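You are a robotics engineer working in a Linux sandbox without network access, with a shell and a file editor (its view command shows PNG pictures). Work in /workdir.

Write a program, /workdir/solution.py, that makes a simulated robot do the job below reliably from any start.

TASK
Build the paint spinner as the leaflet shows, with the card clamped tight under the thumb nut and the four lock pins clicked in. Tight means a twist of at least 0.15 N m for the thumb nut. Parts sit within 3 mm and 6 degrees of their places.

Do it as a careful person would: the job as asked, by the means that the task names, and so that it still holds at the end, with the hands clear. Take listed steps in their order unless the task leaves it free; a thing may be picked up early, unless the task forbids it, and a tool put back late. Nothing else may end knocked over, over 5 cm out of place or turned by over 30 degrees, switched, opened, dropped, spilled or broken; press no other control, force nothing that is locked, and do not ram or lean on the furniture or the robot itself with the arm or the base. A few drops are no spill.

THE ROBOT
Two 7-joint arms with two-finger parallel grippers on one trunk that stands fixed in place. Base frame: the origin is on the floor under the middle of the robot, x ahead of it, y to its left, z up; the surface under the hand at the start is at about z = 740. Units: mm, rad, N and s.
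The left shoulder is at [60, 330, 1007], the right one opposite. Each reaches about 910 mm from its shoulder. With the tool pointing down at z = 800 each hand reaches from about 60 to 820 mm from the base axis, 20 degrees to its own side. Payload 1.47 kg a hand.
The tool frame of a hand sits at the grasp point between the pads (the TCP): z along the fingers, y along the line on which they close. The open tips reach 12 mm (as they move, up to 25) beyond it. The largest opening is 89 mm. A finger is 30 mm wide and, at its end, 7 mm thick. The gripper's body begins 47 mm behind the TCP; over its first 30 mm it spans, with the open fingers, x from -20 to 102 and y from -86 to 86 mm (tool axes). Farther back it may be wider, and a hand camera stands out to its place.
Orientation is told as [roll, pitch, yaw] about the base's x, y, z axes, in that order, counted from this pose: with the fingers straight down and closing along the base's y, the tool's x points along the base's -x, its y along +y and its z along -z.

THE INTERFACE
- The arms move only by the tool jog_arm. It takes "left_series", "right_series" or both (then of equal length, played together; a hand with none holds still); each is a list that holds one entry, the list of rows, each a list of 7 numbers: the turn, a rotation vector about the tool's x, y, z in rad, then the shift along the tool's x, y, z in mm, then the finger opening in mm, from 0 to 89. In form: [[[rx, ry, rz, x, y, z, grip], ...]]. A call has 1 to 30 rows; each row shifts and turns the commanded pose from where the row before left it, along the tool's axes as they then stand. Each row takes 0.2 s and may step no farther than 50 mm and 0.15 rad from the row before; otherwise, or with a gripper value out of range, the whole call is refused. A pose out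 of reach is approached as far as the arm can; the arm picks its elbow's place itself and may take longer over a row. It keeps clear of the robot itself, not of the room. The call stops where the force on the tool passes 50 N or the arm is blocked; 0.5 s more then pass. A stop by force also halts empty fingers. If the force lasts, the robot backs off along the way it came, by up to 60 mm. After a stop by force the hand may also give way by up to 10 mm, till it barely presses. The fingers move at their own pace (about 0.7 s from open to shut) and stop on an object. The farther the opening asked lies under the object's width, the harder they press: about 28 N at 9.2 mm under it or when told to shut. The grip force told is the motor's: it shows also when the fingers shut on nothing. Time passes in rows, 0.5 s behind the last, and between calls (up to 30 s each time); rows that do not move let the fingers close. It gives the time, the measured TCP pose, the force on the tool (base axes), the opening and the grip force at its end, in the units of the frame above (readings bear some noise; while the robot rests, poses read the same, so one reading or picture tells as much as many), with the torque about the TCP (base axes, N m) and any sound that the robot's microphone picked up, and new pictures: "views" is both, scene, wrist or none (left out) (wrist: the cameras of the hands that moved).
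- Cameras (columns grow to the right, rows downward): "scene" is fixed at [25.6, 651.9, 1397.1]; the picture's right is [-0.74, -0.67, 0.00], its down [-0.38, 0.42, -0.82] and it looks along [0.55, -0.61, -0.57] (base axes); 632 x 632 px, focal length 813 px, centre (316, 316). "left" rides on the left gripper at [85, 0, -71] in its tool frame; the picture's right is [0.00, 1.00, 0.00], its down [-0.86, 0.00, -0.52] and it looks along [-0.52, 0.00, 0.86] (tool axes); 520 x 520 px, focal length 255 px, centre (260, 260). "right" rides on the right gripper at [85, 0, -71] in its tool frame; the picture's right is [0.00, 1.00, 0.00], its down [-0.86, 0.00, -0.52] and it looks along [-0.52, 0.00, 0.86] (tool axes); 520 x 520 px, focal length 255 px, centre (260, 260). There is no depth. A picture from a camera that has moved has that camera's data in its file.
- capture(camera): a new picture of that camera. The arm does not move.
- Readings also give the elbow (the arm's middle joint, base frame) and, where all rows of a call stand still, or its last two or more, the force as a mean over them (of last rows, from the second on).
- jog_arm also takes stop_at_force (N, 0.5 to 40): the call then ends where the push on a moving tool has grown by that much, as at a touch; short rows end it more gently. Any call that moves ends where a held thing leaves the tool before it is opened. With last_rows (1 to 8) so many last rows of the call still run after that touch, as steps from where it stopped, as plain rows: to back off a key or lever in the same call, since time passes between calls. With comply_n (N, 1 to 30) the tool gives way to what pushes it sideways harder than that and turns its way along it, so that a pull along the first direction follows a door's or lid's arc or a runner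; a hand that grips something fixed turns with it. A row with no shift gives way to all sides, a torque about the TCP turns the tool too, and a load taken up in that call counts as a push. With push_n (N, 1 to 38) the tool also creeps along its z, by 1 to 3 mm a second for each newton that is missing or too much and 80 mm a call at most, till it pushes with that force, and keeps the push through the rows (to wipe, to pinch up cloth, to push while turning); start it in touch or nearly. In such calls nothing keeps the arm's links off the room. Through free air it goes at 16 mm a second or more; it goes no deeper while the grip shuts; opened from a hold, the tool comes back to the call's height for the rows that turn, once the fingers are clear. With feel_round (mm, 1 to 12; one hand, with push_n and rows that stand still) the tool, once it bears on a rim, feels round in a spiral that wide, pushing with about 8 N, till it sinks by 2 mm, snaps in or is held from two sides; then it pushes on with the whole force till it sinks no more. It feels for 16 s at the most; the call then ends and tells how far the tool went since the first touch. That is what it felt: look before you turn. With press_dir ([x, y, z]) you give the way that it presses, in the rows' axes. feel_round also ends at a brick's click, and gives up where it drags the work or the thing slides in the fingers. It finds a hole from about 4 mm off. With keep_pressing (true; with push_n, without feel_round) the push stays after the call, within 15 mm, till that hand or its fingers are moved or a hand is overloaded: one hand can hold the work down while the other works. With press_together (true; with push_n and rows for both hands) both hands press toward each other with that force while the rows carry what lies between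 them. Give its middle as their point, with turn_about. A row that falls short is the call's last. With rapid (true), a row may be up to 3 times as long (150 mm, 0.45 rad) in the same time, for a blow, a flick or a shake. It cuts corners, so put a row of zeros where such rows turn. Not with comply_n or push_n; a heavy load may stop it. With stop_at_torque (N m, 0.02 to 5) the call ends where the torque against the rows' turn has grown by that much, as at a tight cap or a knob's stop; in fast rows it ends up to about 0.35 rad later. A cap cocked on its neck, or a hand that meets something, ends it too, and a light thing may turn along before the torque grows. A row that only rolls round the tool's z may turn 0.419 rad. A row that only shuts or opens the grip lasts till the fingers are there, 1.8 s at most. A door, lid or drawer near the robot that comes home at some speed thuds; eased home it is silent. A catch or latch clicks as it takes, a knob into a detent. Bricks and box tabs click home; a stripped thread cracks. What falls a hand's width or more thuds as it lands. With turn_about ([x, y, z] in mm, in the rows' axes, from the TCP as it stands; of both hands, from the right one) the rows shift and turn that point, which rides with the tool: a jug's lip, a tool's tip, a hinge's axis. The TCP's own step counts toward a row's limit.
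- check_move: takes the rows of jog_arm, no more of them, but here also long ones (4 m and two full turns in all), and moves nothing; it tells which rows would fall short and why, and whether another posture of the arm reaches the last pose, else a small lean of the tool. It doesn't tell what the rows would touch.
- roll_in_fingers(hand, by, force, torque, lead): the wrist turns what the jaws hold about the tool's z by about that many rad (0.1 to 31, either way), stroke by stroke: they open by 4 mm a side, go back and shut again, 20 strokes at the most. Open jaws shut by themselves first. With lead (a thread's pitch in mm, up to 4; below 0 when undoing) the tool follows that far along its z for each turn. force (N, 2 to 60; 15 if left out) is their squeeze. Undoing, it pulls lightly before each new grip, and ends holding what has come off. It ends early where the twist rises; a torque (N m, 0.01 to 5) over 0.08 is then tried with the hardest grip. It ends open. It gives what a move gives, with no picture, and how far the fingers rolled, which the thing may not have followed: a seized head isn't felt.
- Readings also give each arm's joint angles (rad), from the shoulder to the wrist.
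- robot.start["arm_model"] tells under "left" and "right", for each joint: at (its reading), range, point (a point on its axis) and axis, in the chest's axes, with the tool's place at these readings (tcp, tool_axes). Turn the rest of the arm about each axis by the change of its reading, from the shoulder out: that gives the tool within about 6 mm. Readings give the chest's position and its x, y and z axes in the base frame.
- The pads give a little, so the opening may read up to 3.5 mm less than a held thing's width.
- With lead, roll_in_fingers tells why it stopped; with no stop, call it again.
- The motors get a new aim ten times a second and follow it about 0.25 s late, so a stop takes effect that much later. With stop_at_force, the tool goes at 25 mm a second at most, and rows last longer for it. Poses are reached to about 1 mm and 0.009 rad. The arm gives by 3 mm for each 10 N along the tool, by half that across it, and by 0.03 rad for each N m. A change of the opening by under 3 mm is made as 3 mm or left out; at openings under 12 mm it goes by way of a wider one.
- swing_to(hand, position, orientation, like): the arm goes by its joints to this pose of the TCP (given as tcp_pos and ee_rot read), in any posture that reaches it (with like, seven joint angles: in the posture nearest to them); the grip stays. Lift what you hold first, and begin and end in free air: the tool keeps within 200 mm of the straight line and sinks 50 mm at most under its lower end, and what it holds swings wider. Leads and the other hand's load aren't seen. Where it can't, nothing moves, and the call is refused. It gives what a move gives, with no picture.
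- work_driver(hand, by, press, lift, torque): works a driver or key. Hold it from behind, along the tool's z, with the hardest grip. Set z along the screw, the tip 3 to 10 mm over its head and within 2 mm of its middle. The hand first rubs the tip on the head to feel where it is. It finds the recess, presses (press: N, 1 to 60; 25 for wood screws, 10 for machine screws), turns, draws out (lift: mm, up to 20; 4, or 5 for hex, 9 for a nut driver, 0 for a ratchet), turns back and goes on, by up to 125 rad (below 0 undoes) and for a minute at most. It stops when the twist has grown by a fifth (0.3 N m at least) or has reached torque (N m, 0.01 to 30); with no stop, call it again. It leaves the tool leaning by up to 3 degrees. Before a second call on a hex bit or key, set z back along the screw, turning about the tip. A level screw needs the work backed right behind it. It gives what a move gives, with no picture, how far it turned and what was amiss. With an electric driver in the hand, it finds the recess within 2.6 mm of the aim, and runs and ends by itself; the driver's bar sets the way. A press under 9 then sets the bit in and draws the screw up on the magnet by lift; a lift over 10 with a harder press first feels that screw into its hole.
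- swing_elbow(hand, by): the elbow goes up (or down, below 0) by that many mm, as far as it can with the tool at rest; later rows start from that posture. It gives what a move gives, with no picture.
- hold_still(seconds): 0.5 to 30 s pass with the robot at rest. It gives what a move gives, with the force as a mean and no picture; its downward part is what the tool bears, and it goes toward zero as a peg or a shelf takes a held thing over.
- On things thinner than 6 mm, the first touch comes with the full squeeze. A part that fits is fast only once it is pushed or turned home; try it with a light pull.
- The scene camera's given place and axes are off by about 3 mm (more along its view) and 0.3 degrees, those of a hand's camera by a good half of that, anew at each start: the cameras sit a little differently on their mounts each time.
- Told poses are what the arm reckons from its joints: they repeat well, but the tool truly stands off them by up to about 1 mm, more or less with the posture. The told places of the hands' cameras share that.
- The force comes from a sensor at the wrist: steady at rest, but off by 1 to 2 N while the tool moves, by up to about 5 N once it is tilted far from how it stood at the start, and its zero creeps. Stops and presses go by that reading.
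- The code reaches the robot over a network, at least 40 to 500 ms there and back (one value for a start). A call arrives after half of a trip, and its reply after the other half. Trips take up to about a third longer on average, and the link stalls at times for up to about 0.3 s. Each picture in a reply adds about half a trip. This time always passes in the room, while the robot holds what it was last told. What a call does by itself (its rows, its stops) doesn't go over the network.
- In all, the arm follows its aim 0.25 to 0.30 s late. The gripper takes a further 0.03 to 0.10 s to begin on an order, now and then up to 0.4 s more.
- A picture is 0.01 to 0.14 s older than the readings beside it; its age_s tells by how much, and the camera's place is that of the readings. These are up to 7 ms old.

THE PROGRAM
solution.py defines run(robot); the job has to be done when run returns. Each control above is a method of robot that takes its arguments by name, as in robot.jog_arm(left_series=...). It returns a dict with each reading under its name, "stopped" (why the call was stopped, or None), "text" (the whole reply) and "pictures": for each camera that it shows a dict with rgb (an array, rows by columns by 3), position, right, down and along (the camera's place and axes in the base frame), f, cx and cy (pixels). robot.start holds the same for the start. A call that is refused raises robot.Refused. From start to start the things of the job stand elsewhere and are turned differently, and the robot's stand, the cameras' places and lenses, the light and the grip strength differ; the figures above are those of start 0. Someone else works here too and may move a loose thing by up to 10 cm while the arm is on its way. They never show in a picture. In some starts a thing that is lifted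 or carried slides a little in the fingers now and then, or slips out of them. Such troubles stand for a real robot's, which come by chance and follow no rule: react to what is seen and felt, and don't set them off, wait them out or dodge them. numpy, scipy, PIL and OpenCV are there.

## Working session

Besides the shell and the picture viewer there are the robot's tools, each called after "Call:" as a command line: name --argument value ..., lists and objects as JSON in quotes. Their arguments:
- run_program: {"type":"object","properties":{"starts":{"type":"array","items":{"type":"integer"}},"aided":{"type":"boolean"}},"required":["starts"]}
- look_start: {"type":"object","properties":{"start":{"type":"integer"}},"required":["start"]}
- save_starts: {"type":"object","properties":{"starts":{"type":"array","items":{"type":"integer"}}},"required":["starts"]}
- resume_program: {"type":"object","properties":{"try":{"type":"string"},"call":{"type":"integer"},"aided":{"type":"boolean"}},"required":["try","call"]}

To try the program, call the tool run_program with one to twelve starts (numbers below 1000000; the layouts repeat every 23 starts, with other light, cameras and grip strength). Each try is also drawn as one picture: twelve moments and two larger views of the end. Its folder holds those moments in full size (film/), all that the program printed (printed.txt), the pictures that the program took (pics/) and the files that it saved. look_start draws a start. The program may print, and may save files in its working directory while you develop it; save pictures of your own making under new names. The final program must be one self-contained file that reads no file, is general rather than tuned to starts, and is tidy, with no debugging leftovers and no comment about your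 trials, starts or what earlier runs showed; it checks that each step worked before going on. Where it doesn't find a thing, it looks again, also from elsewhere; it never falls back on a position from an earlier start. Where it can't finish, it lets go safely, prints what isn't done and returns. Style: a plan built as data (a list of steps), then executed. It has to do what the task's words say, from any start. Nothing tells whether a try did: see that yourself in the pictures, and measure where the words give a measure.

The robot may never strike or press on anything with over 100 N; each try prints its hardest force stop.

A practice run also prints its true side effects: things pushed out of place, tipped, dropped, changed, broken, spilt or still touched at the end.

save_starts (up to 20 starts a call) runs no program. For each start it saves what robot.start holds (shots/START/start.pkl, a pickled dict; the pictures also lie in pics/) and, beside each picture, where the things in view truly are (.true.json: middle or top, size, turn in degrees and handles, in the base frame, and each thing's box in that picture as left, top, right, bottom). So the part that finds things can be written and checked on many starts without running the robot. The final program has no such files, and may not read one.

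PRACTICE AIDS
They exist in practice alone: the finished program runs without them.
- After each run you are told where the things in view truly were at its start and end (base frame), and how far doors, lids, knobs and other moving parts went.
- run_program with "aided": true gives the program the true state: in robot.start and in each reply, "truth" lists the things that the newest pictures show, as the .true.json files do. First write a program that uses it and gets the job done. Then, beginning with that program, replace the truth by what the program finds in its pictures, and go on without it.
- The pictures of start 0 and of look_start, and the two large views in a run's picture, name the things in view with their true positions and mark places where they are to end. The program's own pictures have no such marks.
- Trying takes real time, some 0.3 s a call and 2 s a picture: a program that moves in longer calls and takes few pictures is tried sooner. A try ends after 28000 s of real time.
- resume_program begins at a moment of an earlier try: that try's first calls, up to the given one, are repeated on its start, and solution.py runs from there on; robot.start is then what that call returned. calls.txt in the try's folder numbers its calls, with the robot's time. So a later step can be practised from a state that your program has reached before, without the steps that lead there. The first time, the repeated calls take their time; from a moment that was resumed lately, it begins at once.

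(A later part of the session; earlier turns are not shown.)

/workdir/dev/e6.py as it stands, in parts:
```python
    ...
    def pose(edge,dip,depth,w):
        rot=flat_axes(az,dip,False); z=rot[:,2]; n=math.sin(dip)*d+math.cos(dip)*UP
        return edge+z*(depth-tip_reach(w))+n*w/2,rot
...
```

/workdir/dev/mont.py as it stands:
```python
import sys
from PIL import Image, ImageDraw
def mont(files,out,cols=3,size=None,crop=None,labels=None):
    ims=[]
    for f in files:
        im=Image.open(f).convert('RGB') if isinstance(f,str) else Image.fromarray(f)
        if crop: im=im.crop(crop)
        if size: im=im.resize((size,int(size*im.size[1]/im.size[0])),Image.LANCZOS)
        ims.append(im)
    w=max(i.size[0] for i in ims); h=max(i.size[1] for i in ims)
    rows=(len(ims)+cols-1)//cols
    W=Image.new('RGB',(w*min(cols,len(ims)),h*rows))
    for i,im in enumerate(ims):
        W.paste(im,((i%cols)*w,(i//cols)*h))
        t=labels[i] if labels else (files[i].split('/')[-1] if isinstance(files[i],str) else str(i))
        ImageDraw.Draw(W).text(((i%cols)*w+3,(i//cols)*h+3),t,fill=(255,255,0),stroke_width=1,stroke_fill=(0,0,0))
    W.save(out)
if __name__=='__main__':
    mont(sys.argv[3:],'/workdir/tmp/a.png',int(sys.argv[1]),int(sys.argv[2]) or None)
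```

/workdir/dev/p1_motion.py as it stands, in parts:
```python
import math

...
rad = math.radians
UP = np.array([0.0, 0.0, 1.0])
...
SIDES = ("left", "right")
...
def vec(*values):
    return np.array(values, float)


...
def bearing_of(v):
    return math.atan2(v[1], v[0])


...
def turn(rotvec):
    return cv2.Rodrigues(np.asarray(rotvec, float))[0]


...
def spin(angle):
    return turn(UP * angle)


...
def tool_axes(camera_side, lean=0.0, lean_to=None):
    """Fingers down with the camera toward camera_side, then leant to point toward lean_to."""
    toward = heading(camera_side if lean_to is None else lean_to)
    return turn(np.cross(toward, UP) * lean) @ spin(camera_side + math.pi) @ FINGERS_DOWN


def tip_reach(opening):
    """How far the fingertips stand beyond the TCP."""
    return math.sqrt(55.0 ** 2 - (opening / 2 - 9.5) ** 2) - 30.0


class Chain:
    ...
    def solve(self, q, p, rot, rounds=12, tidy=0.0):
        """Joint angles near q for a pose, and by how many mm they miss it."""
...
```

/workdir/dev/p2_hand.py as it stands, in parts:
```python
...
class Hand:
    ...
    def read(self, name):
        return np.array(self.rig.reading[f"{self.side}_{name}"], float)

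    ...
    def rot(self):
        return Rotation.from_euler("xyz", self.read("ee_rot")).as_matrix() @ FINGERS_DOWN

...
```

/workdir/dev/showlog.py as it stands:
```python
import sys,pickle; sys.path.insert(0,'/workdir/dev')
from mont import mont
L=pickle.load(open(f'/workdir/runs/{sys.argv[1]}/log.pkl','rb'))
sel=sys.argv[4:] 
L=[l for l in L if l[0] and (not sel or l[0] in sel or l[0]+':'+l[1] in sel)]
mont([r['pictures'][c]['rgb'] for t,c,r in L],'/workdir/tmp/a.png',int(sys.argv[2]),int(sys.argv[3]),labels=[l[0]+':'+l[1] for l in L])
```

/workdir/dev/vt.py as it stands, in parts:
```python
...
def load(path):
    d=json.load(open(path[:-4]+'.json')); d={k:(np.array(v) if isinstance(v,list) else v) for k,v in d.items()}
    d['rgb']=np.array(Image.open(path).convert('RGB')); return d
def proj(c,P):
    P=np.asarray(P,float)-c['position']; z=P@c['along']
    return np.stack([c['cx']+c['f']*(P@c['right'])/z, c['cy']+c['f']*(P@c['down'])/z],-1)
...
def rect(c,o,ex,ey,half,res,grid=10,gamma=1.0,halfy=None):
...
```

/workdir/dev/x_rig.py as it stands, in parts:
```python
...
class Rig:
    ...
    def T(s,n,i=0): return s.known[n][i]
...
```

```bash
cd /workdir && python3 dev/showlog.py 016_start4 4 400
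```

```text
(no output)
```

View /workdir/tmp/a.png

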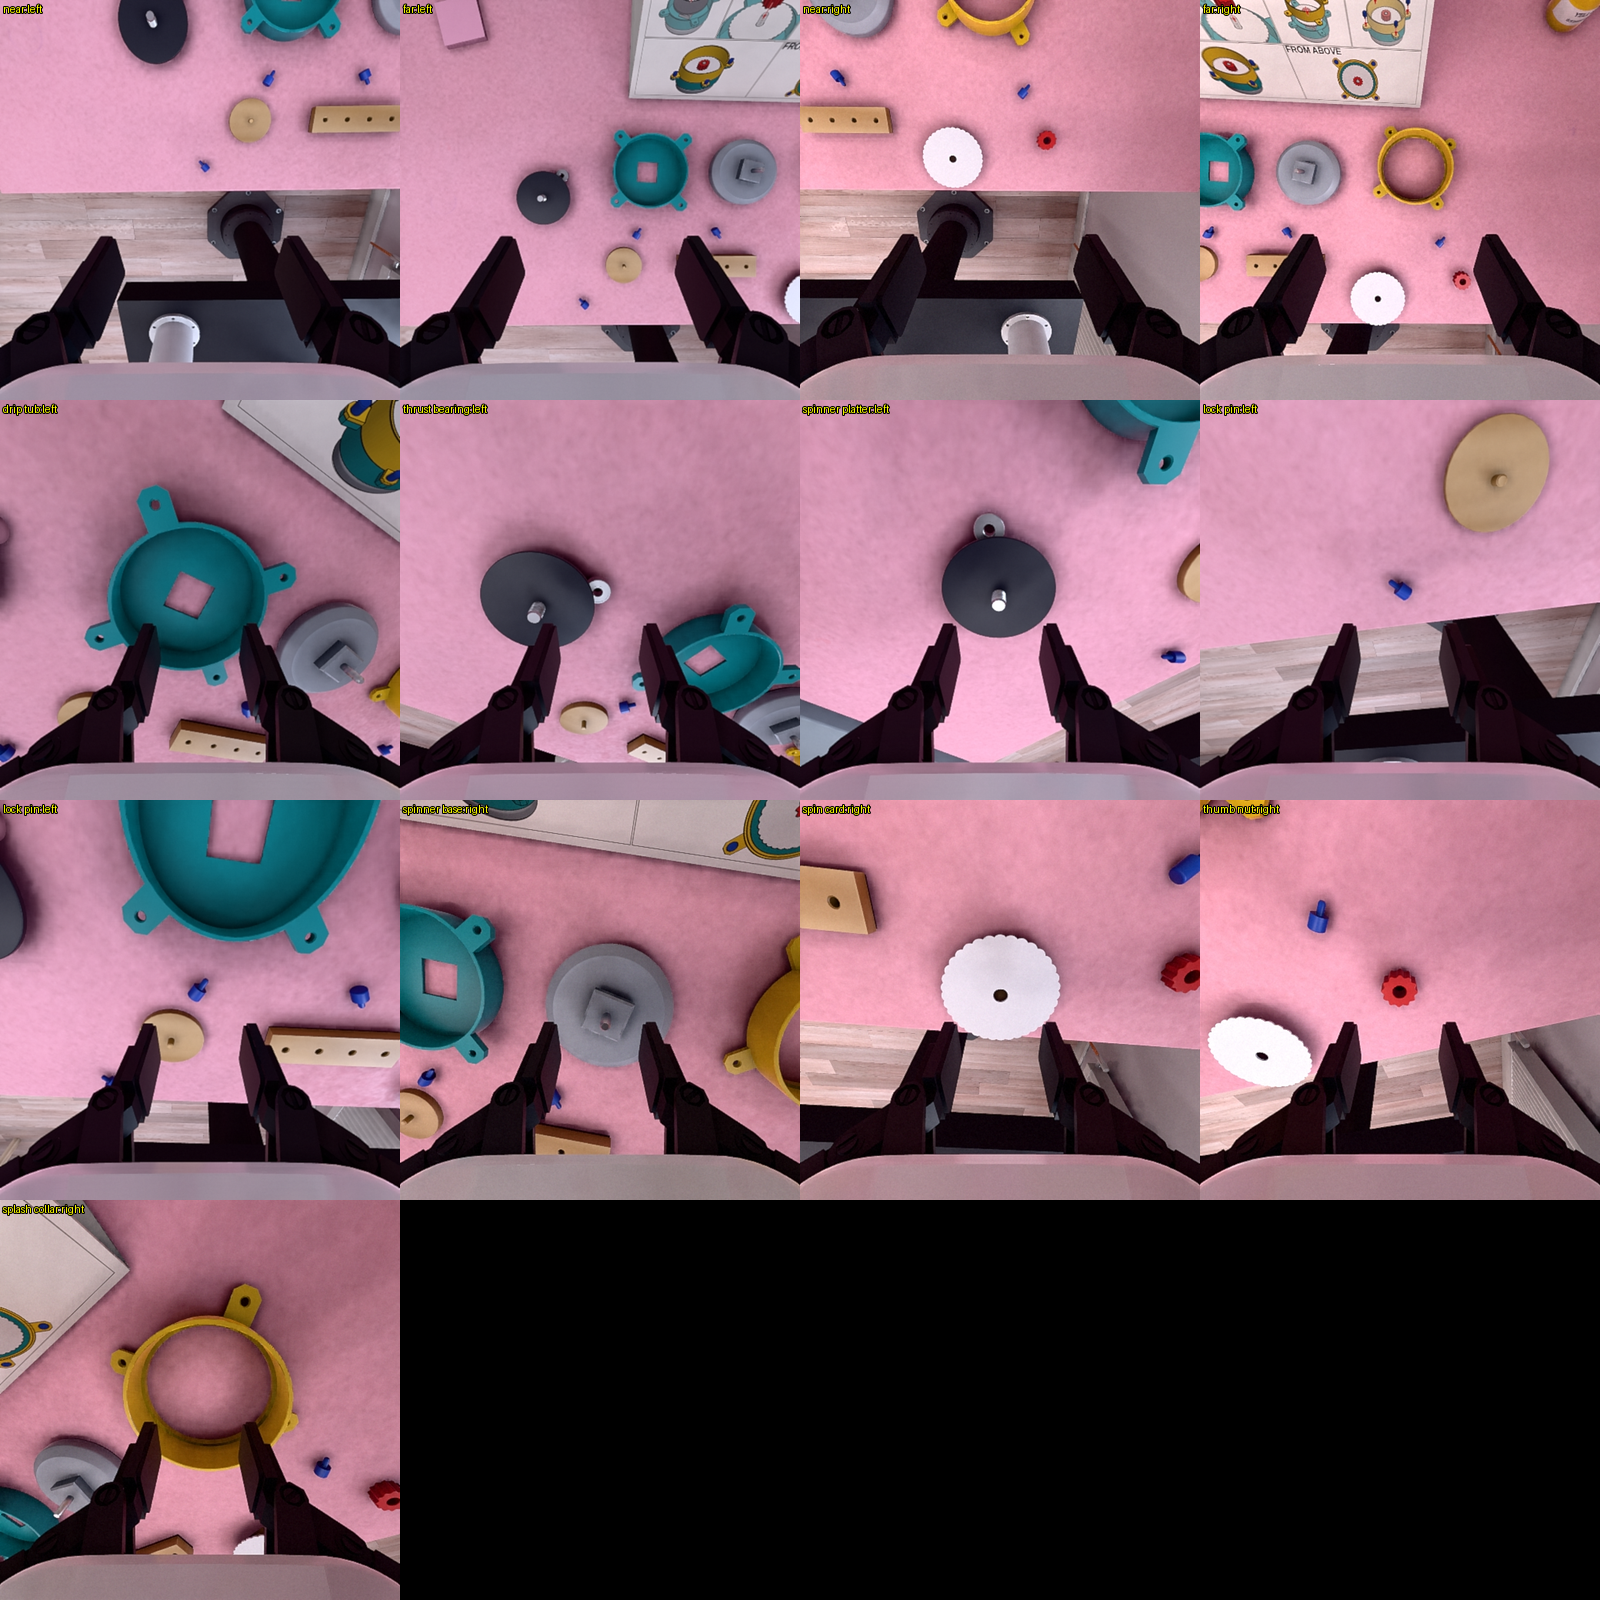

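```bash
cd /workdir && cat > dev/p3_shapes.py <<'EOF'


# ---------------------------------------------------------------- shapes of the things

def circle(radius, count=36, x=0.0):
    angles = 2 * math.pi * np.arange(count) / count
    radius = radius * 2 / (1 + math.cos(math.pi / count))
    return np.c_[x + radius * np.cos(angles), radius * np.sin(angles)]


def oblong(x0, x1, y0, y1):
    return np.array([[x1, y1], [x0, y1], [x0, y0], [x1, y0]], float)


def prism(outline, z0, z1, top=None):
    """The corners of a convex solid."""
    top = outline if top is None else top
    return np.vstack([np.c_[outline, np.full(len(outline), z0)], np.c_[top, np.full(len(top), z1)]])


def ring(outer, inner, z0, z1):
    """A plate with a hole, as convex solids."""
    return [prism(np.array([outer[i - 1], outer[i], inner[i], inner[i - 1]]), z0, z1)
            for i in range(len(outer))]


def square_rim(half, count):
    points = circle(1.0, count)
    return half * points / np.abs(points).max(axis=1, keepdims=True)


def lugs(z0, z1):
    outer = np.array([[90, 0], [90, 4.5], [85, 9.5], [80, 9.5], [64, 9.5], [64, 4.5]], float)
    outer = np.vstack([outer, [[64, 0]], outer[:0:-1] * (1, -1)])
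    lug = ring(outer, circle(3.2, 12, HOLE_RADIUS), z0, z1)
    return [solid @ spin(rad(angle)).T for angle in (45, 135, 225, 315) for solid in lug]


class Shape:
    """A thing as convex solids, with its foot at z = 0, and the turn after which it looks the same."""

    def __init__(self, colour, solids, period=None):
        self.colour, self.period = colour, period
        self.corners = np.vstack(solids)
        self.cuts = np.cumsum([0] + [len(solid) for solid in solids])
        self.height = self.corners[:, 2].max()
        self.radius = np.hypot(*self.corners[:, :2].T).max()


TABLE = 740.0
HOLE_RADIUS = 80.0
QUARTER = math.pi / 2
LYING = turn(vec(0, QUARTER, 0))
SHAPES = {
    "base": Shape("grey", [np.vstack([prism(circle(60), 0, 10), prism(circle(50), 10, 22)]),
                           prism(oblong(-18, 18, -18, 18), 22, 34)]),
    "tub": Shape("teal", ring(circle(65, 48), circle(62, 48), 0, 30) + lugs(25, 30) +
                 ring(circle(63, 8) * 0.96, square_rim(18.5, 8), 0, 3) +
                 ring(circle(64, 16), circle(50, 16), 0, 3), QUARTER),
    "bearing": Shape("metal", [prism(circle(12, 24), 0, 10)]),
    "platter": Shape("black", [prism(circle(10, 12), 0, 12), prism(circle(50), 12, 16)]),
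    "card": Shape("white", ring(circle(50.8), circle(6.5), 0, 1.5)),
    "nut": Shape("red", [prism(circle(15.3, 24), 0, 15)]),
    "collar": Shape("yellow", ring(circle(65, 48), circle(62, 48), 5, 39) + lugs(5, 10) +
                    ring(circle(61.5, 48), circle(58.5, 48), 0, 8), QUARTER),
    "pin": Shape("blue", [solid @ LYING.T + 7 * UP for solid in
                          (prism(circle(7, 16), -11, 1), prism(circle(2.7, 12), 1, 11))], 2 * math.pi),
    "pin holder": Shape("wood", [prism(oblong(-72.5, 72.5, -20, 20), 0, 16)], math.pi),
    "platter rest": Shape("wood", [prism(circle(35), 0, 8), prism(circle(3, 8), 8, 18)]),
    "card rest": Shape("wood", [prism(oblong(-24, 24, -30, 30), 0, 18)], math.pi),
}


class Thing:
    """A shape at a pose."""

    def __init__(self, kind, p, rot=None):
        self.kind, self.shape = kind, SHAPES[kind]
        self.p = np.array(p, float)
        self.rot = np.eye(3) if rot is None else rot

    @property
    def yaw(self):
        return bearing_of(self.rot[:, 0])

    def corners(self):
        return self.shape.corners @ self.rot.T + self.p
EOF
cat > dev/ds.py <<'EOF'
import pickle,glob,sys,os
import numpy as np
np.set_printoptions(precision=2,suppress=True,linewidth=170)
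NAMES={'spinner base':'base','drip tub':'tub','thrust bearing':'bearing','spinner platter':'platter','spin card':'card','thumb nut':'nut','splash collar':'collar','lock pin':'pin','pin holder':'pin holder','platter rest':'platter rest','card rest':'card rest'}
def logs(pat='016_start*'):
    for d in sorted(glob.glob('/workdir/runs/'+pat),key=lambda s:(s.split('_')[0],int(s.split('start')[-1]))):
        yield os.path.basename(d),pickle.load(open(d+'/log.pkl','rb'))
def src(*parts):
    ns={}
    for p in parts: exec(compile(open(f'/workdir/dev/{p}.py').read(),p,'exec'),ns)
    return ns
EOF
cat > dev/t_col.py <<'EOF'
from ds import *
globals().update(src('p1_motion','p3_shapes'))
from vt import proj
S={}
for name,L in logs():
    for tag,cam,r in L:
        c=r['pictures'][cam]; c={k:(np.array(v) if k!='f' else v) for k,v in c.items()}
        im=cv2.GaussianBlur(c['rgb'].astype(np.float32),(0,0),0.8)+3
        R,G,B=im[...,0],im[...,1],im[...,2]
        pink=(R>1.25*G)&(B>0.98*G)&(R>90)&(R<2*G); pink[440:]=0
        tab=np.median(im[pink],0)
        lg=np.log(im/tab); f=np.dstack([lg[...,0]-lg[...,1],lg[...,2]-lg[...,1],lg[...,1]])
        S.setdefault('tabrgb',[]).append([[*np.log(tab[[0,2]]/tab[1]),tab[1]]])
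        dark=cv2.dilate((im.max(2)<45).astype(np.uint8),np.ones((9,9)))
        allm=np.zeros((520,520),np.uint8)
        for t in r['truth']:
            if t['name'] not in NAMES: continue
            k=NAMES[t['name']]
            th=Thing(k,[*t['centre'][:2],t['foot_top_z'][0]],spin(rad(t['yaw'])))
            P=th.corners()
            if ((P-c['position'])@c['along']).min()<20: continue
            uv=proj(c,P)-0.5; m=np.zeros((520,520),np.uint8)
            for a,b in zip(th.shape.cuts,th.shape.cuts[1:]): cv2.fillConvexPoly(m,cv2.convexHull(np.round(uv[a:b]).astype(np.int32)),1)
            allm|=m
            if k=='card rest' or (k!=NAMES.get(tag) and tag not in('near','far')): continue
            m=cv2.erode(m,np.ones((5,5))); m[295:]=0
            if m.sum()>10: x=f[m>0]; S.setdefault(k,[]).append(x[np.random.randint(len(x),size=100)])
        if tag not in ('near','far'):
            m=(cv2.dilate(allm,np.ones((25,25)))>0)&(cv2.dilate(allm,np.ones((9,9)))==0); m[295:]=0; m[:150]=0; m[:,:170]=0; m[:,350:]=0
            if m.sum()>10: x=f[m]; S.setdefault('shadow',[]).append(x[np.random.randint(len(x),size=100)])
        if tag=='far':
            x=f[100:280,200:320].reshape(-1,3); x=x[np.abs(x[:,:2]).max(1)<0.15]; S.setdefault('table',[]).append(x[np.random.randint(len(x),size=100)])
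            x=f[340:380,120:150].reshape(-1,3); S.setdefault('finger',[]).append(x[np.random.randint(len(x),size=100)])
for k,v in S.items():
    x=np.vstack(v); print('%-13s'%k,*[np.percentile(x[:,i],[1,10,50,90,99]) for i in range(3)])
EOF
cd dev && python3 t_col.py
```

```text
tabrgb        [0.31 0.33 0.36 0.42 0.51] [0.09 0.1  0.17 0.2  0.22] [ 92.23 108.95 126.41 151.63 168.83]
base          [-0.46 -0.43 -0.39 -0.34 -0.01] [-0.08 -0.06 -0.04 -0.01  0.11] [-1.07 -0.44 -0.12  0.1   0.21]
tub           [-3.59 -3.07 -2.32 -1.44 -0.51] [-0.09 -0.07 -0.05  0.01  0.06] [-1.07 -0.71 -0.39 -0.13  0.06]
platter       [-0.54 -0.45 -0.38 -0.29  0.08] [-0.11 -0.03  0.1   0.28  0.44] [-2.06 -1.69 -1.18 -0.82 -0.02]
pin           [-1.51 -1.19 -0.73  0.    0.58] [0.04 0.44 0.78 1.12 1.83] [-2.72 -1.62 -0.92 -0.49 -0.19]
platter rest  [-0.49 -0.36 -0.15 -0.1   0.11] [-0.65 -0.48 -0.42  0.    0.19] [-1.59 -1.05 -0.04  0.1   0.23]
pin holder    [-0.2  -0.18 -0.14 -0.09  0.21] [-1.   -0.53 -0.44 -0.36 -0.22] [-1.16 -0.29 -0.01  0.14  0.24]
collar        [-0.21 -0.16 -0.08  0.02  0.24] [-3.03 -2.62 -1.84 -1.08 -0.28] [-1.41 -0.54 -0.15  0.15  0.31]
table         [-0.05 -0.03  0.    0.05  0.11] [-0.06 -0.02 -0.    0.02  0.06] [-0.6  -0.31 -0.03  0.15  0.23]
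finger        [-0.07  0.26  0.55  0.81  1.05] [-0.12  0.32  0.52  0.71  0.85] [-3.42 -3.03 -2.45 -2.13 -1.92]
bearing       [-0.38 -0.36 -0.32  0.09  0.91] [-0.15 -0.13 -0.08  0.1   0.62] [-2.65 -1.06 -0.07  0.4   0.64]
card          [-0.4  -0.38 -0.37 -0.35 -0.34] [-0.1  -0.09 -0.08 -0.07 -0.04] [0.29 0.35 0.46 0.53 0.57]
nut           [0.21 0.43 1.01 2.11 2.58] [-0.19 -0.1   0.01  0.51  0.98] [-3.73 -3.12 -1.16 -0.51 -0.21]
shadow        [-0.25 -0.02  0.02  0.18  0.82] [-0.08 -0.01  0.01  0.08  0.55] [-2.43 -0.75 -0.18  0.04  0.15]
```

```bash
cd /workdir/dev && cat > t_fing.py <<'EOF'
from ds import *
globals().update(src('p1_motion','p3_shapes'))
from vt import proj
from mont import mont
out=[]
for name,L in logs():
    for cam in SIDES:
        X=[]
        for tag,c_,r in L:
            if c_!=cam: continue
            c={k:(np.array(v) if k!='f' else v) for k,v in r['pictures'][cam].items()}
            p,R,w=r['hands'][cam]
            X.append([*(R.T@(c['position']-p)),*(1000*R.T@c['along']),*(1000*R.T@c['right'])])
        X=np.array(X); 
        if name[-2:] in('t0','t4','t7'): print(name,cam,X.mean(0),X.std(0))
    if name.endswith(('t4',)):
      for tag,cam,r in (L[1],L[6]):
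        c={k:(np.array(v) if k!='f' else v) for k,v in r['pictures'][cam].items()}
        p,R,w=r['hands'][cam]; z=tip_reach(w)
        for s in (-1,1):
            u=proj(c,p+R@vec(15,s*w/2,z)).astype(int); x0,y0=u[0]-50+s*15,u[1]-15
            im=cv2.resize(c['rgb'][y0:y0+100,x0:x0+100],None,fx=7,fy=7,interpolation=cv2.INTER_CUBIC); im=(255*(im/255.)**0.55).astype(np.uint8)
            for (th,z0,z1) in ((6.5,z-9,z),(13,z-38,z-9)):
                P=prism(oblong(-15,15,s*w/2,s*(w/2+th)),z0,z1)@R.T+p; uv=((proj(c,P)-(x0,y0))*7).astype(int)
                for i in range(4):
                    for a,b in ((i,(i+1)%4),(4+i,4+(i+1)%4),(i,i+4)): cv2.line(im,tuple(uv[a]),tuple(uv[b]),(0,255,0),1)
            out.append(im)
mont(out,'/workdir/tmp/a.png',2)
EOF
python3 t_fing.py
```

```text
016_start0 left [  84.43   -0.42  -71.49 -517.53    0.48  855.64   -0.32 1000.     -0.74] [0.16 0.25 0.5  0.79 0.14 0.46 0.61 0.02 0.32]
016_start0 right [  85.19    0.06  -71.53 -516.72    0.6   856.15   -0.31 1000.01   -0.84] [0.22 0.12 0.22 0.8  0.41 0.48 0.55 0.04 0.49]
016_start4 left [  84.14    0.43  -70.97 -517.83   -0.75  855.5    -0.4  1000.      0.61] [0.55 0.34 0.97 0.82 0.91 0.49 0.66 0.03 0.88]
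016_start4 right [  85.04    0.12  -70.99 -517.8    -0.1   855.5    -0.06 1000.01    0.04] [0.55 0.45 1.52 1.15 0.89 0.74 0.57 0.02 0.91]
016_start7 left [  85.44    0.58  -70.68 -517.67   -0.8   855.57   -0.57 1000.02    0.62] [0.32 0.78 0.72 1.27 0.59 0.76 0.5  0.03 0.64]
016_start7 right [  85.19    0.01  -71.5  -516.23   -0.08  856.44   -0.21  999.99   -0.07] [0.23 0.15 0.3  0.92 1.27 0.56 0.73 0.04 1.47]
```

View /workdir/tmp/a.png

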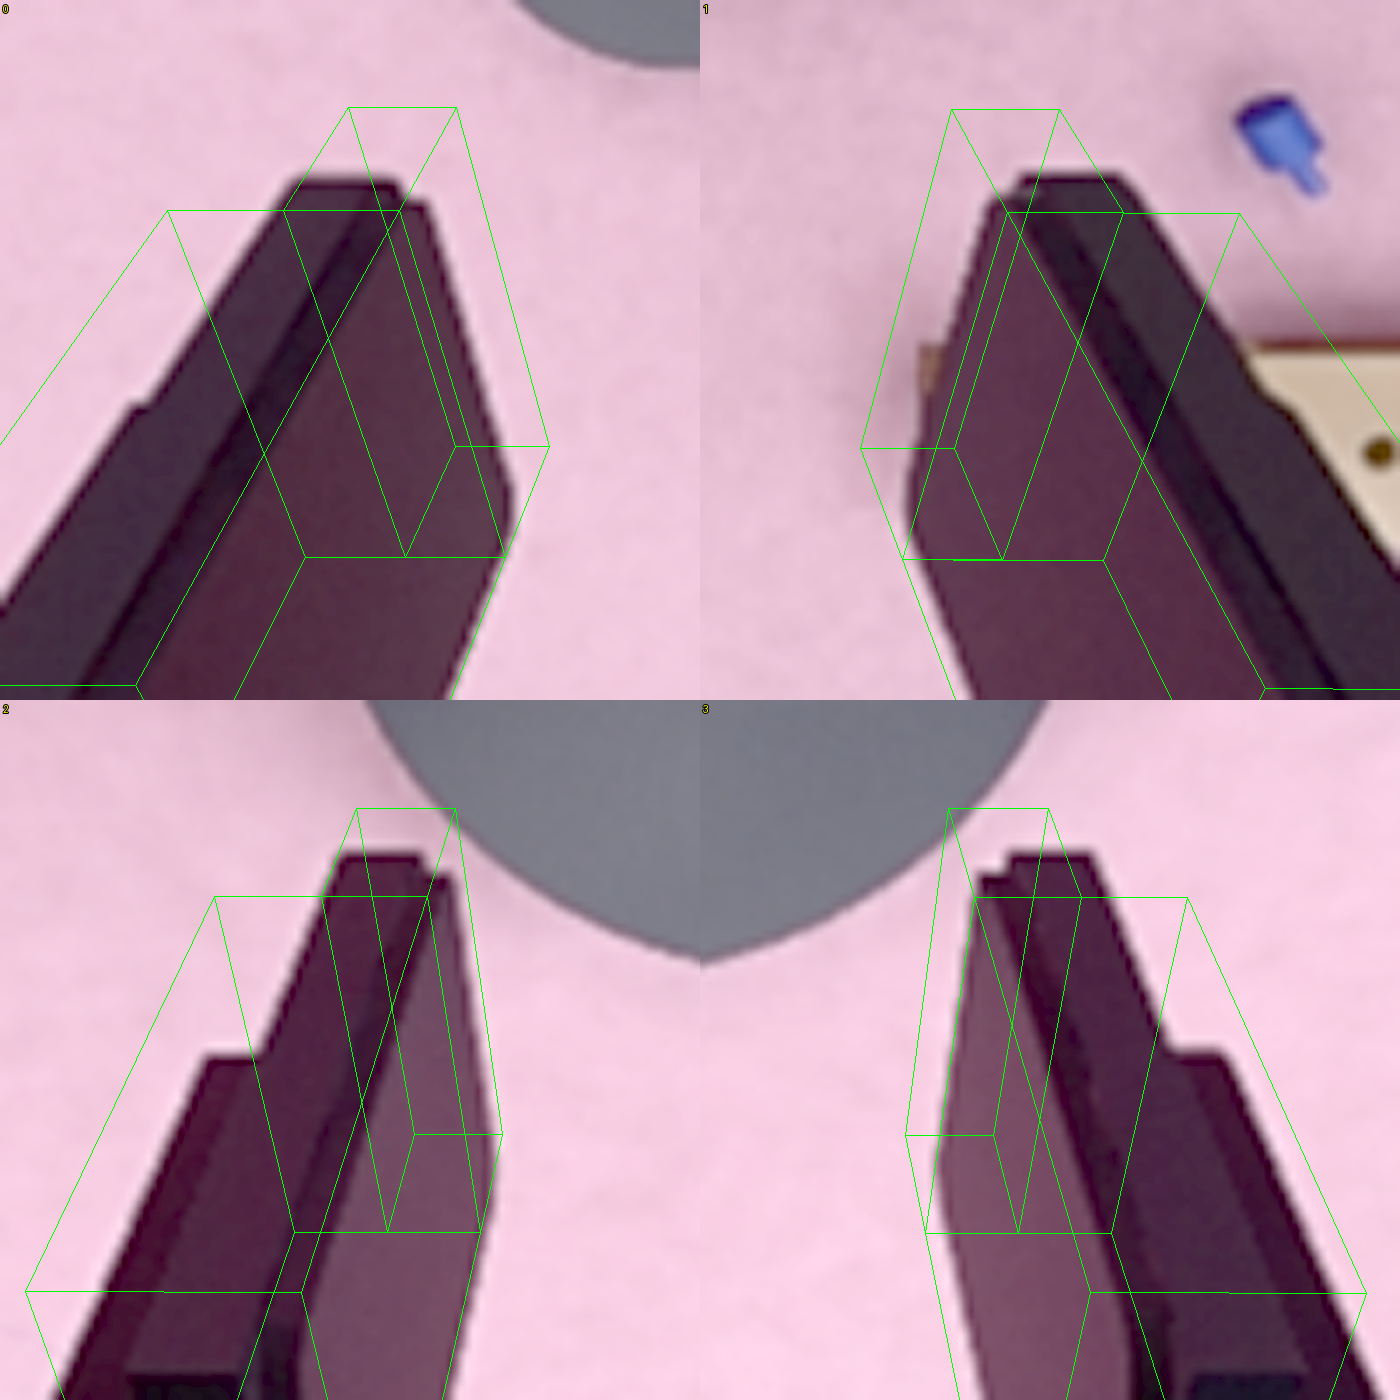

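```bash
cd /workdir/dev && cat > t_fing2.py <<'EOF'
from ds import *
globals().update(src('p1_motion','p3_shapes'))
from vt import proj,rect
from mont import mont
L=pickle.load(open('../runs/015_start0/log.pkl','rb'))
P={(t,c):{k:(np.array(v) if k!='f' else v) for k,v in r['pictures'][c].items()} for t,c,r in L}
rb=tool_axes(0,rad(45),rad(90)); ra=tool_axes(rad(-90),rad(45))
pb=vec(485.1,-11.4,940.7); pa=vec(479.5,34.4,923.7); pbn=vec(485.2,-29.2,958.9)
s=np.sign(rb[:,1]@UP)
out=[rect(P['around','left'],pb+rb[:,1]*s*(14+6.5)+rb[:,2]*0,rb[:,0],rb[:,2],40,0.125,gamma=0.4),
 rect(P['around','left'],pb+rb[:,1]*s*(14+13)+rb[:,2]*0,rb[:,0],rb[:,2],40,0.125,gamma=0.4)]
s=np.sign(ra[0,1])
out+=[rect(P['near','right'],pa+ra[:,1]*s*(6.5),ra[:,0],ra[:,2],40,0.125,gamma=0.4),rect(P['near','right'],pa+ra[:,0]*15,ra[:,1],ra[:,2],40,0.125,gamma=0.4)]
mont(out,'/workdir/tmp/a.png',2)
EOF
python3 t_fing2.py
```

```text
(no output)
```

View /workdir/tmp/a.png

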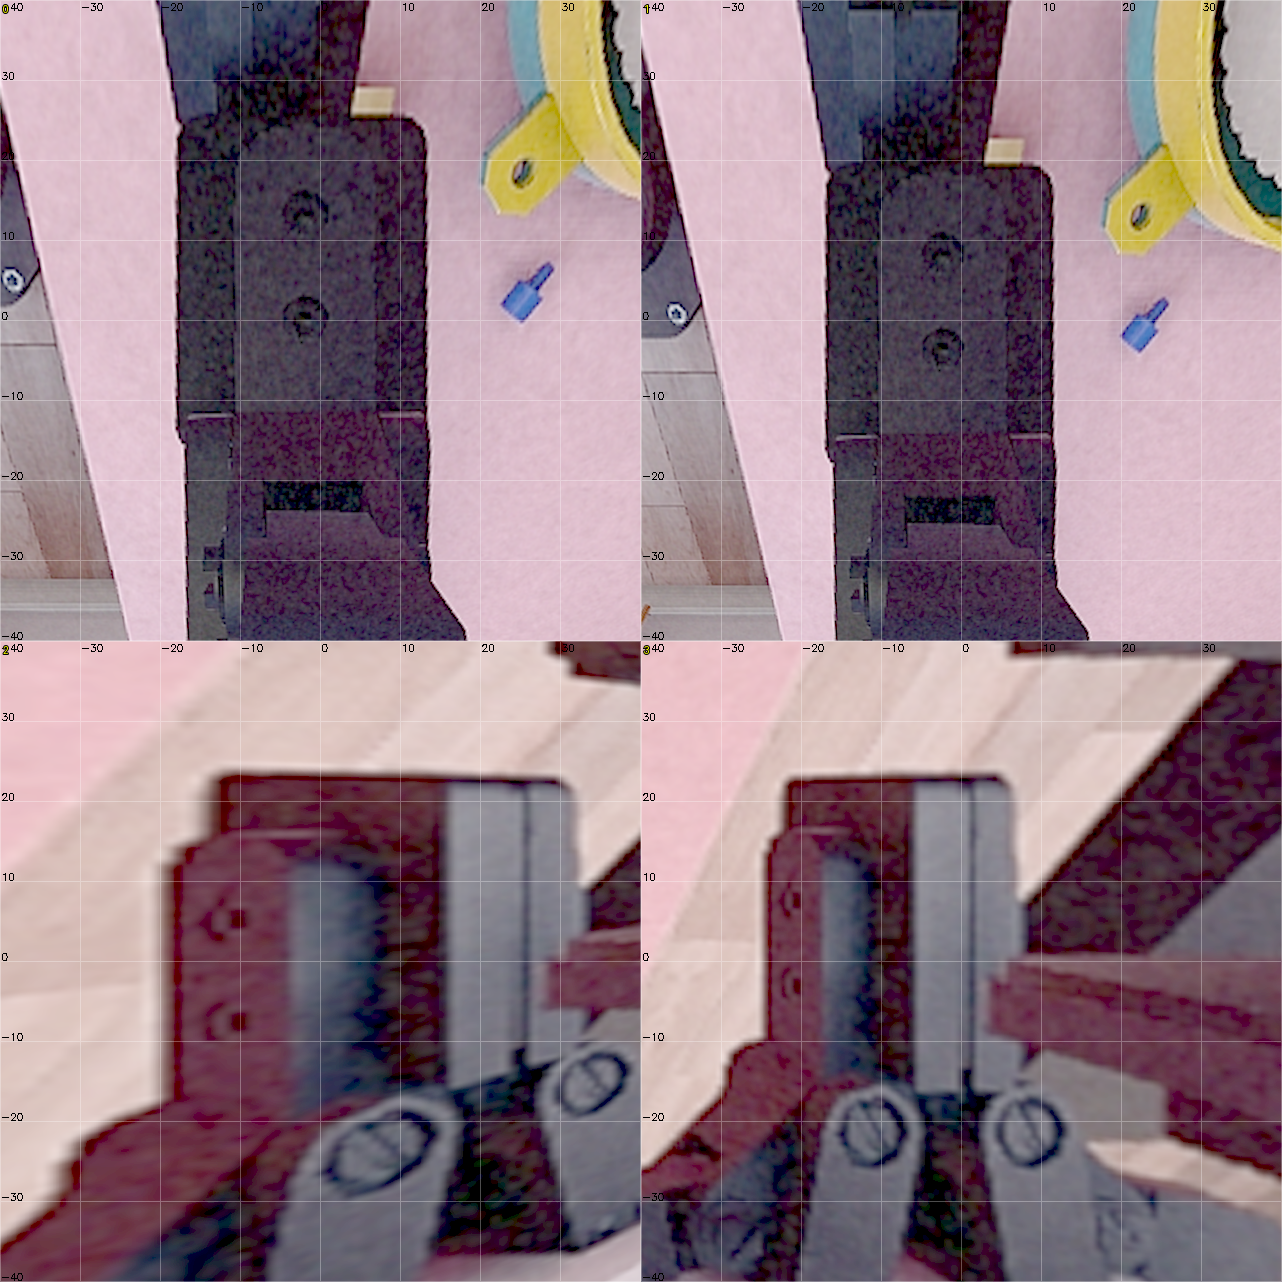

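```bash
cd /workdir/dev && cat > p3_shapes.py <<'EOF'


# ---------------------------------------------------------------- shapes

def circle(radius, count=36, x=0.0):
    angles = 2 * math.pi * np.arange(count) / count
    radius = radius * 3 / (2 + math.cos(math.pi / count) ** 2)
    return np.c_[x + radius * np.cos(angles), radius * np.sin(angles)]


def oblong(x0, x1, y0, y1):
    return np.array([[x1, y1], [x0, y1], [x0, y0], [x1, y0]], float)


def prism(outline, z0, z1):
    """The corners of a convex solid."""
    return np.vstack([np.c_[outline, np.full(len(outline), z)] for z in (z0, z1)])


def box(x0, x1, y0, y1, z0, z1):
    return prism(oblong(x0, x1, y0, y1), z0, z1)


def ring(outer, inner, z0, z1):
    """A plate with a hole, as convex solids."""
    return [prism(np.array([outer[i - 1], outer[i], inner[i], inner[i - 1]]), z0, z1)
            for i in range(len(outer))]


def square(half, count):
    points = circle(1.0, count)
    return half * points / np.abs(points).max(axis=1, keepdims=True)


def lugs(z0, z1):
    half = np.array([[90, 0], [90, 4.5], [85, 9.5], [80, 9.5], [64, 9.5], [64, 4.5]], float)
    outer = np.vstack([half, [[64, 0]], half[:0:-1] * (1, -1)])
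    lug = ring(outer, circle(3.2, 12, HOLE_RADIUS), z0, z1)
    return [solid @ spin(rad(angle)).T for angle in (45, 135, 225, 315) for solid in lug]


def fingertips(opening):
    """The ends of both fingers in the tool frame, as the hand's camera sees them."""
    end, gap = tip_reach(opening), opening / 2

    def plate(half, top, y0, y1):
        edge = [(half, end - 32), (half, top - 3), (half - 0.9, top - 0.9), (half - 3, top)]
        return np.array([(s * x, y, z) for x, z in edge for s in (1, -1) for y in (y0, y1)])

    finger = [plate(15.0, end, gap + 1.8, gap + 6.5), plate(14.0, end - 1.0, gap, gap + 1.8)]
    return [solid * (1, s, 1) for solid in finger for s in (1, -1)]


def gripper_boxes(opening):
    """The gripper with its camera and wrist in the tool frame, as x, y and z ranges."""
    end, gap = tip_reach(opening), opening / 2
    finger = [(-15, 15, gap, gap + 7, end - 42, end),
              (-8, 8, gap, gap + 13, end - 42, end - 7),
              (-18, 18, gap, gap + 22, end - 54, end - 36),
              (-18, 18, 8, gap + 36, -50, end - 52),
              (-20, 20, 8, 52 + 0.4 * opening, -80, end - 60)]
    boxes = finger + [(x0, x1, -y1, -y0, z0, z1) for x0, x1, y0, y1, z0, z1 in finger]
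    return np.array(boxes + [(-30, 30, -50, 50, -85, -47), (-38, 38, -54, 54, -150, -70),
                             (-58, 0, -17, 17, -125, -82), (30, 80, -10, 10, -140, -85),
                             (72, 112, -17, 17, -102, -64), (-48, 48, -48, 48, -260, -140)], float)


class Shape:
    """Convex solids of one colour; period is the turn after which they look the same."""

    def __init__(self, colour, solids, period=None):
        self.colour, self.period = colour, period
        self.corners = np.vstack(solids)
        cuts = np.cumsum([0] + [len(solid) for solid in solids])
        self.solids = [slice(a, b) for a, b in zip(cuts, cuts[1:])]
        self.height = self.corners[:, 2].max()
        self.radius = np.hypot(*self.corners[:, :2].T).max()


TABLE = 740.0
HOLE_RADIUS = 80.0
QUARTER = math.pi / 2
SHAPES = {
    "leaflet": Shape("pale", [np.vstack([box(-96, -94, -210, 210, 0, 1),
                                         box(40, 42, -210, 210, 264, 265)])], 2 * math.pi),
    "tub": Shape("teal", ring(circle(65, 48), circle(62, 48), 0, 30) + lugs(25, 30) +
                 ring(circle(64, 24), square(18.5, 24), 0, 3), QUARTER),
    "collar": Shape("yellow", ring(circle(65, 48), circle(62, 48), 5, 39) + lugs(5, 10) +
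                    ring(circle(61.5, 48), circle(58.5, 48), 0, 8), QUARTER),
    "card": Shape("white", ring(circle(50.8), circle(6.5), 0, 1.5)),
    "base": Shape("pale", [np.vstack([prism(circle(60), 0, 10), prism(circle(50), 10, 22)]),
                           prism(circle(18, 12), 22, 34)]),
    "platter": Shape("black", [prism(circle(10, 12), 0, 12), prism(circle(50), 12, 16)]),
    "pin holder": Shape("wood", [box(-72.5, 72.5, -20, 20, 0, 16)], math.pi),
    "platter rest": Shape("wood", [prism(circle(35), 0, 8), prism(circle(3, 8), 8, 18)]),
    "card rest": Shape("wood", [box(-24, 24, -30, 30, 0, 18)], math.pi),
    "nut": Shape("red", [prism(circle(15.3, 24), 0, 15)]),
    "pin": Shape("blue", [solid @ turn(vec(0, QUARTER, 0)).T + 7 * UP for solid in
                          (prism(circle(7, 16), -11, 1), prism(circle(2.7, 12), 1, 11))],
                 2 * math.pi),
    "bearing": Shape("pale", [prism(circle(12, 24), 0, 10)]),
}


class Thing:
    """A shape at a pose; p is the middle of its foot."""

    def __init__(self, kind, p, rot=None, shape=None):
        self.kind, self.shape = kind, shape or SHAPES[kind]
        self.p = np.array(p, float)
        self.rot = np.eye(3) if rot is None else rot
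        self.quality = 0.0

    @property
    def yaw(self):
        return bearing_of(self.rot[:, 0])

    def at(self, p, rot=None):
        return Thing(self.kind, p, self.rot if rot is None else rot, self.shape)

    def corners(self):
        return self.shape.corners @ self.rot.T + self.p


def gripper_at(p, rot, opening, own=False):
    """A gripper as a thing that hides others; its own camera sees only the fingers."""
    boxes = gripper_boxes(opening)[:10 if own else None]
    return Thing("gripper", p, rot, Shape("dark", [box(*ranges) for ranges in boxes]))
EOF
cat > p4_vision.py <<'EOF'


# ---------------------------------------------------------------- seeing

def colour_masks(rgb):
    """Sorts the pixels by their colour relative to the table top's."""
    smooth = cv2.GaussianBlur(rgb, (0, 0), 0.7) + 8
    r, g, b = smooth[:430:2, ::2].reshape(-1, 3).T
    pink = (r > 1.24 * g) & (r < 1.9 * g) & (b > 1.02 * g) & (b < r) & (r > 80)
    table = (np.median(np.c_[r, g, b][pink], axis=0) if pink.sum() > 300
             else vec(187, 133, 156))
    red, light, blue = np.moveaxis(np.log(smooth / table), 2, 0)
    red, blue = red - light, blue - light
    neutral = (red > -0.7) & (red < -0.18) & (blue > -0.25) & (blue < 0.25)
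    return {
        "table": (np.abs(red - 0.04) < 0.2) & (np.abs(blue) < 0.16) & (light > -1.2),
        "teal": (red < -0.75) & (blue < 0.25) & (blue > -0.45),
        "yellow": (blue < -0.72) & (red > -0.5) & (red < 0.35),
        "wood": (blue < -0.22) & (blue > -1.1) & (red > -0.32) & (red < 0.4),
        "blue": (blue > 0.3) & (blue - red > 0.65),
        "red": (red > 0.42) & (red - blue > 0.42),
        "pale": neutral & (light > -0.75),
        "white": neutral & (light > -0.3),
        "black": (red < -0.1) & (red > -0.7) & (np.abs(blue - 0.1) < 0.33) & (light < -0.6),
        "dark": light < -0.9,
    }


class View:
    """One picture with its camera's place; hidden marks what grippers cover."""

    def __init__(self, picture, eye, axes):
        self.rgb = np.asarray(picture["rgb"], np.float32)
        self.f, self.centre = picture["f"], vec(picture["cx"], picture["cy"]) - 0.5
        self.eye, self.axes = eye, axes
        self.masks = colour_masks(self.rgb)
        self.hidden = np.zeros(self.rgb.shape[:2], bool)

    def pixels(self, points):
        local = (points - self.eye) @ self.axes.T
        return self.centre + self.f * local[..., :2] / np.maximum(local[..., 2:], 8.0)

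    def depth(self, points):
        return (points - self.eye) @ self.axes[2]

    def on_level(self, pixels, z):
        """Where the rays through the pixels meet a level plane."""
        rays = ((pixels - self.centre) / self.f) @ self.axes[:2] + self.axes[2]
        return self.eye + rays * (z - self.eye[2]) / np.minimum(rays[..., 2:], -0.02)

    def draw(self, things, grow=0, scale=1):
        mask = np.zeros(np.multiply(self.hidden.shape, scale), np.uint8)
        for thing in things:
            corners = thing.corners()
            ahead = self.depth(corners) > 8
            pixels = np.round(16 * ((self.pixels(corners) + 0.5) * scale - 0.5)).astype(np.int32)
            for solid in thing.shape.solids:
                if ahead[solid].sum() > 2:
                    cv2.fillConvexPoly(mask, cv2.convexHull(pixels[solid][ahead[solid]]), 1, shift=4)
        if grow:
            mask = cv2.dilate(mask, np.ones((2 * grow + 1,) * 2, np.uint8))
        return mask > 0

    def behind(self, things, grow=2):
        """The same view with these things counted as hiding what lies behind them."""
        view = copy.copy(self)
        view.hidden = self.hidden | self.draw(things, grow)
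        return view

    @staticmethod
    def sample(image, pixels, outside=0.0):
        grid = pixels.astype(np.float32)
        return cv2.remap(image.astype(np.float32, copy=False), grid[..., 0], grid[..., 1],
                         cv2.INTER_LINEAR, borderValue=outside)

    def outline(self, thing):
        """Points on the thing's visible silhouette, with its outward normals in the picture."""
        corners = thing.corners()
        pixels = self.pixels(corners).astype(np.float32)
        starts, ends = [], []
        for solid in thing.shape.solids:
            hull = solid.start + cv2.convexHull(pixels[solid], returnPoints=False).ravel()
            starts += [*hull]
            ends += [*hull[1:], hull[0]]
        sides = pixels[ends] - pixels[starts]
        sizes = np.linalg.norm(sides, axis=1) + 1e-6
        counts = np.clip(np.round(sizes / 2.5), sizes > 0.7, 60).astype(int)
        side = np.repeat(np.arange(len(sizes)), counts)
        share = (np.arange(len(side)) - (np.cumsum(counts) - counts)[side] + 0.5) / counts[side]
        points = corners[starts][side] + share[:, None] * (corners[ends] - corners[starts])[side]
        normals = (sides[:, ::-1] * (1, -1) / sizes[:, None])[side]
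        if not len(points):
            return points, normals
        at = self.pixels(points)
        covered = self.sample(self.draw([thing], scale=3), 3 * (at + 0.8 * normals)[None] + 1, 1.0)
        keep = (covered[0] < 0.3) & (self.sample(self.hidden, at[None], 1.0)[0] < 0.3)
        return points[keep], normals[keep]

    def edges(self, points, normals, colour, reach):
        """How many pixels along each normal the colour really ends; NaN where it doesn't."""
        steps = np.arange(-reach - 3, reach + 4)
        at = self.pixels(points)
        line = at[:, None] + steps[None, :, None] * normals[:, None]
        inside = self.sample(self.masks[colour], line)
        blocked = self.sample(self.hidden, line, 1.0) > 0.3
        count = len(steps) - 5
        drop = sum(inside[:, i:i + count] - inside[:, 5 - i:5 - i + count] for i in range(3)) / 3
        drop[blocked[:, :count] | blocked[:, 5:]] = 0
        offsets = steps[:count] + 2.5
        best = np.argmax(np.where(drop > 0.55, drop - 0.4 * np.abs(offsets) / reach, -1), axis=1)
        found = drop[np.arange(len(at)), best] > 0.55
        shift = offsets[best]
        fine = np.arange(-2.5, 2.6, 0.5)
        for _ in range(2):
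            line = at[:, None] + (shift[:, None] + fine)[..., None] * normals[:, None]
            shades = self.sample(self.rgb, line)
            inner, outer = shades[:, :2].mean(axis=1), shades[:, -2:].mean(axis=1)
            contrast = inner - outer
            share = (((shades[:, 1:-1] - outer[:, None]) * contrast[:, None]).sum(axis=2) /
                     ((contrast ** 2).sum(axis=1)[:, None] + 30))
            shift = shift + np.clip(4.5 * (np.clip(share, -0.1, 1.1).mean(axis=1) - 0.5), -1, 1)
        return np.where(found, shift, np.nan)


ON_LEVEL = (30, 30, 0, 0, 0, 0.5)


def fit(views, guess, freedom=ON_LEVEL, reaches=(6, 4, 2, 2)):
    """Moves a thing till its silhouette lies on its colour's edges in the views.

    freedom tells how far it may be off: along x, y, z in mm and about them in rad.
    """
    thing, moved = guess.at(guess.p), np.zeros(6)
    freedom = np.array(freedom, float)
    if not guess.shape.period:
        freedom[5] = 0
    for reach in reaches:
        rows, misses, expected = [], [], 0
        for view in views:
            points, normals = view.outline(thing)
            if not len(points):
                continue
            expected += len(points)
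            miss = view.edges(points, normals, thing.shape.colour, reach)
            slope = np.stack([((view.pixels(points + 0.1 * axis) - view.pixels(points)) *
                               normals).sum(axis=1) / 0.1 for axis in np.eye(3)], axis=1)
            rows.append(np.c_[slope, np.cross(points - thing.p, slope)][~np.isnan(miss)])
            misses.append(miss[~np.isnan(miss)])
        if sum(map(len, misses)) < 6:
            return guess.at(guess.p)
        rows, misses = np.vstack(rows) * freedom, np.concatenate(misses)
        step = np.zeros(6)
        for width in np.geomspace(reach / 2, reach / 6, 4):
            weight = 1 / (1 + ((misses - rows @ step) / width) ** 2)
            step = np.linalg.solve(rows.T @ (rows * weight[:, None]) + 2 * np.eye(6),
                                   rows.T @ (misses * weight) - 2 * moved)
        moved += step
        thing = thing.at(thing.p + (step * freedom)[:3], turn((step * freedom)[3:]) @ thing.rot)
        thing.quality = float((np.abs(misses - rows @ step) < 1.0).sum()) / max(expected, 16)
    return thing


def slide_onto(view, guess, reach, yaws=None):
    """The level shift and the yaw at which the silhouette covers most of its colour."""
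    votes = np.where(view.hidden, -0.2, 2.0 * view.masks[guess.shape.colour] - 1).astype(np.float32)
    votes = cv2.copyMakeBorder(votes, *[reach] * 4, cv2.BORDER_CONSTANT, value=-0.2)
    period = guess.shape.period
    if yaws is None:
        yaws = np.arange(0, period, rad(22.5 if guess.shape.radius < 20 else 10)) if period else [0]
    best, most = guess, -np.inf
    for yaw in yaws:
        thing = guess.at(guess.p, spin(yaw) @ guess.rot)
        mask = view.draw([thing]).astype(np.uint8)
        x, y, w, h = cv2.boundingRect(mask)
        if w == 0:
            continue
        scores = cv2.matchTemplate(votes[y:y + h + 2 * reach, x:x + w + 2 * reach],
                                   mask[y:y + h, x:x + w].astype(np.float32), cv2.TM_CCORR)
        _, score, _, where = cv2.minMaxLoc(scores)
        if score > most:
            middle = thing.p + UP * thing.shape.height / 2
            there = view.on_level(view.pixels(middle) + where - reach, middle[2])
            best, most = thing.at(thing.p + there - middle), score
    return best


def filling(view, thing):
    """Which part of the thing's silhouette is in sight, and which part of that has its colour."""
    mask = view.draw([thing])
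    seen = mask & ~view.hidden
    pixels = view.pixels(thing.corners())
    framed = np.mean(((pixels > 0) & (pixels < len(mask))).all(axis=1))
    return (framed * seen.sum() / max(mask.sum(), 1),
            (seen & view.masks[thing.shape.colour]).sum() / max(seen.sum(), 1))
EOF
sed -i 's/^import math$/import copy\nimport math/' p1_motion.py
cat >> ds.py <<'EOF'
def overlay(ns,view,things,zoom=4,pad=14,reach=3,gamma=0.7):
    cv2=ns['cv2']; uv=np.vstack([view.pixels(t.corners()) for t in things]); n=len(view.rgb)
    x0,y0=np.clip(uv.min(0)-pad,0,n-20).astype(int); x1,y1=np.clip(uv.max(0)+pad,20,n).astype(int)
    if zoom>20: zoom=zoom/max(x1-x0,y1-y0)
    im=view.rgb.copy(); im[view.hidden]=im[view.hidden]*0.75+(0,0,40); im=(255*(np.clip(im[y0:y1,x0:x1],0,255)/255)**gamma).astype(np.uint8)
    im=cv2.resize(im,None,fx=zoom,fy=zoom,interpolation=cv2.INTER_CUBIC)
    for t in things:
        P,N=view.outline(t)
        if not len(P): continue
        m=view.edges(P,N,t.shape.colour,reach); a=view.pixels(P)
        for p,nn,d in zip(a,N,m):
            q=((p+0.5-(x0,y0))*zoom-0.5)
            cv2.circle(im,tuple(np.round(q).astype(int)),1,(255,0,0) if np.isnan(d) else (0,255,0),-1)
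            if not np.isnan(d): cv2.line(im,tuple(np.round(q).astype(int)),tuple(np.round(q+nn*d*zoom*3).astype(int)),(0,0,0),1)
    return im
EOF
cat > t_cal.py <<'EOF'
from ds import *
ns=src('p1_motion','p3_shapes','p4_vision'); globals().update(ns)
from mont import mont
MOUNT=vec(85.1,0,-71.4); a=math.asin(0.5172); CAM=np.array([[0,1,0],[-math.cos(a),0,-math.sin(a)],[-math.sin(a),0,math.cos(a)]])
out=[];X=[];res=[]
for s in range(23):
    d=pickle.load(open(f'../shots/{s}/start.pkl','rb'))
    for h in SIDES:
        v=View(d['pictures'][h],MOUNT,CAM); w=d[h+'_grip_width']; v.hidden[385:]=True
        t=fit([v],Thing('f',vec(0,0,0),shape=Shape('dark',fingertips(w))),(2,2,2,0,0,0),(12,6,3,2))
        X.append([*t.p,t.quality])
        if s in(3,4) and h=='left':
            out.append(overlay(ns,v,[t],5))
X=np.array(X); print(X.mean(0),X.std(0)); print(X[::2].mean(0),X[1::2].mean(0)); print(X[:12])
mont(out,'/workdir/tmp/a.png',1)
EOF
python3 t_cal.py
```

```text
[ 1.34  0.24 -1.76  0.53] [1.62 0.88 1.94 0.04]
[ 1.56  0.17 -1.99  0.53] [ 1.12  0.31 -1.53  0.54]
[[-0.34  0.64  0.3   0.5 ]
 [ 0.52 -0.27 -0.85  0.53]
 [ 1.98  0.56 -3.28  0.55]
 [ 0.82 -0.9  -1.    0.54]
 [-3.37  2.06  0.31  0.56]
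 [ 1.86  1.94 -2.85  0.52]
 [ 1.21  0.74  1.87  0.54]
 [-0.21  1.44  0.87  0.49]
 [ 2.31 -0.07 -4.96  0.54]
 [ 1.93 -0.1  -3.1   0.53]
 [ 2.6   0.08 -1.91  0.53]
 [-2.62  1.16  2.23  0.72]]
```

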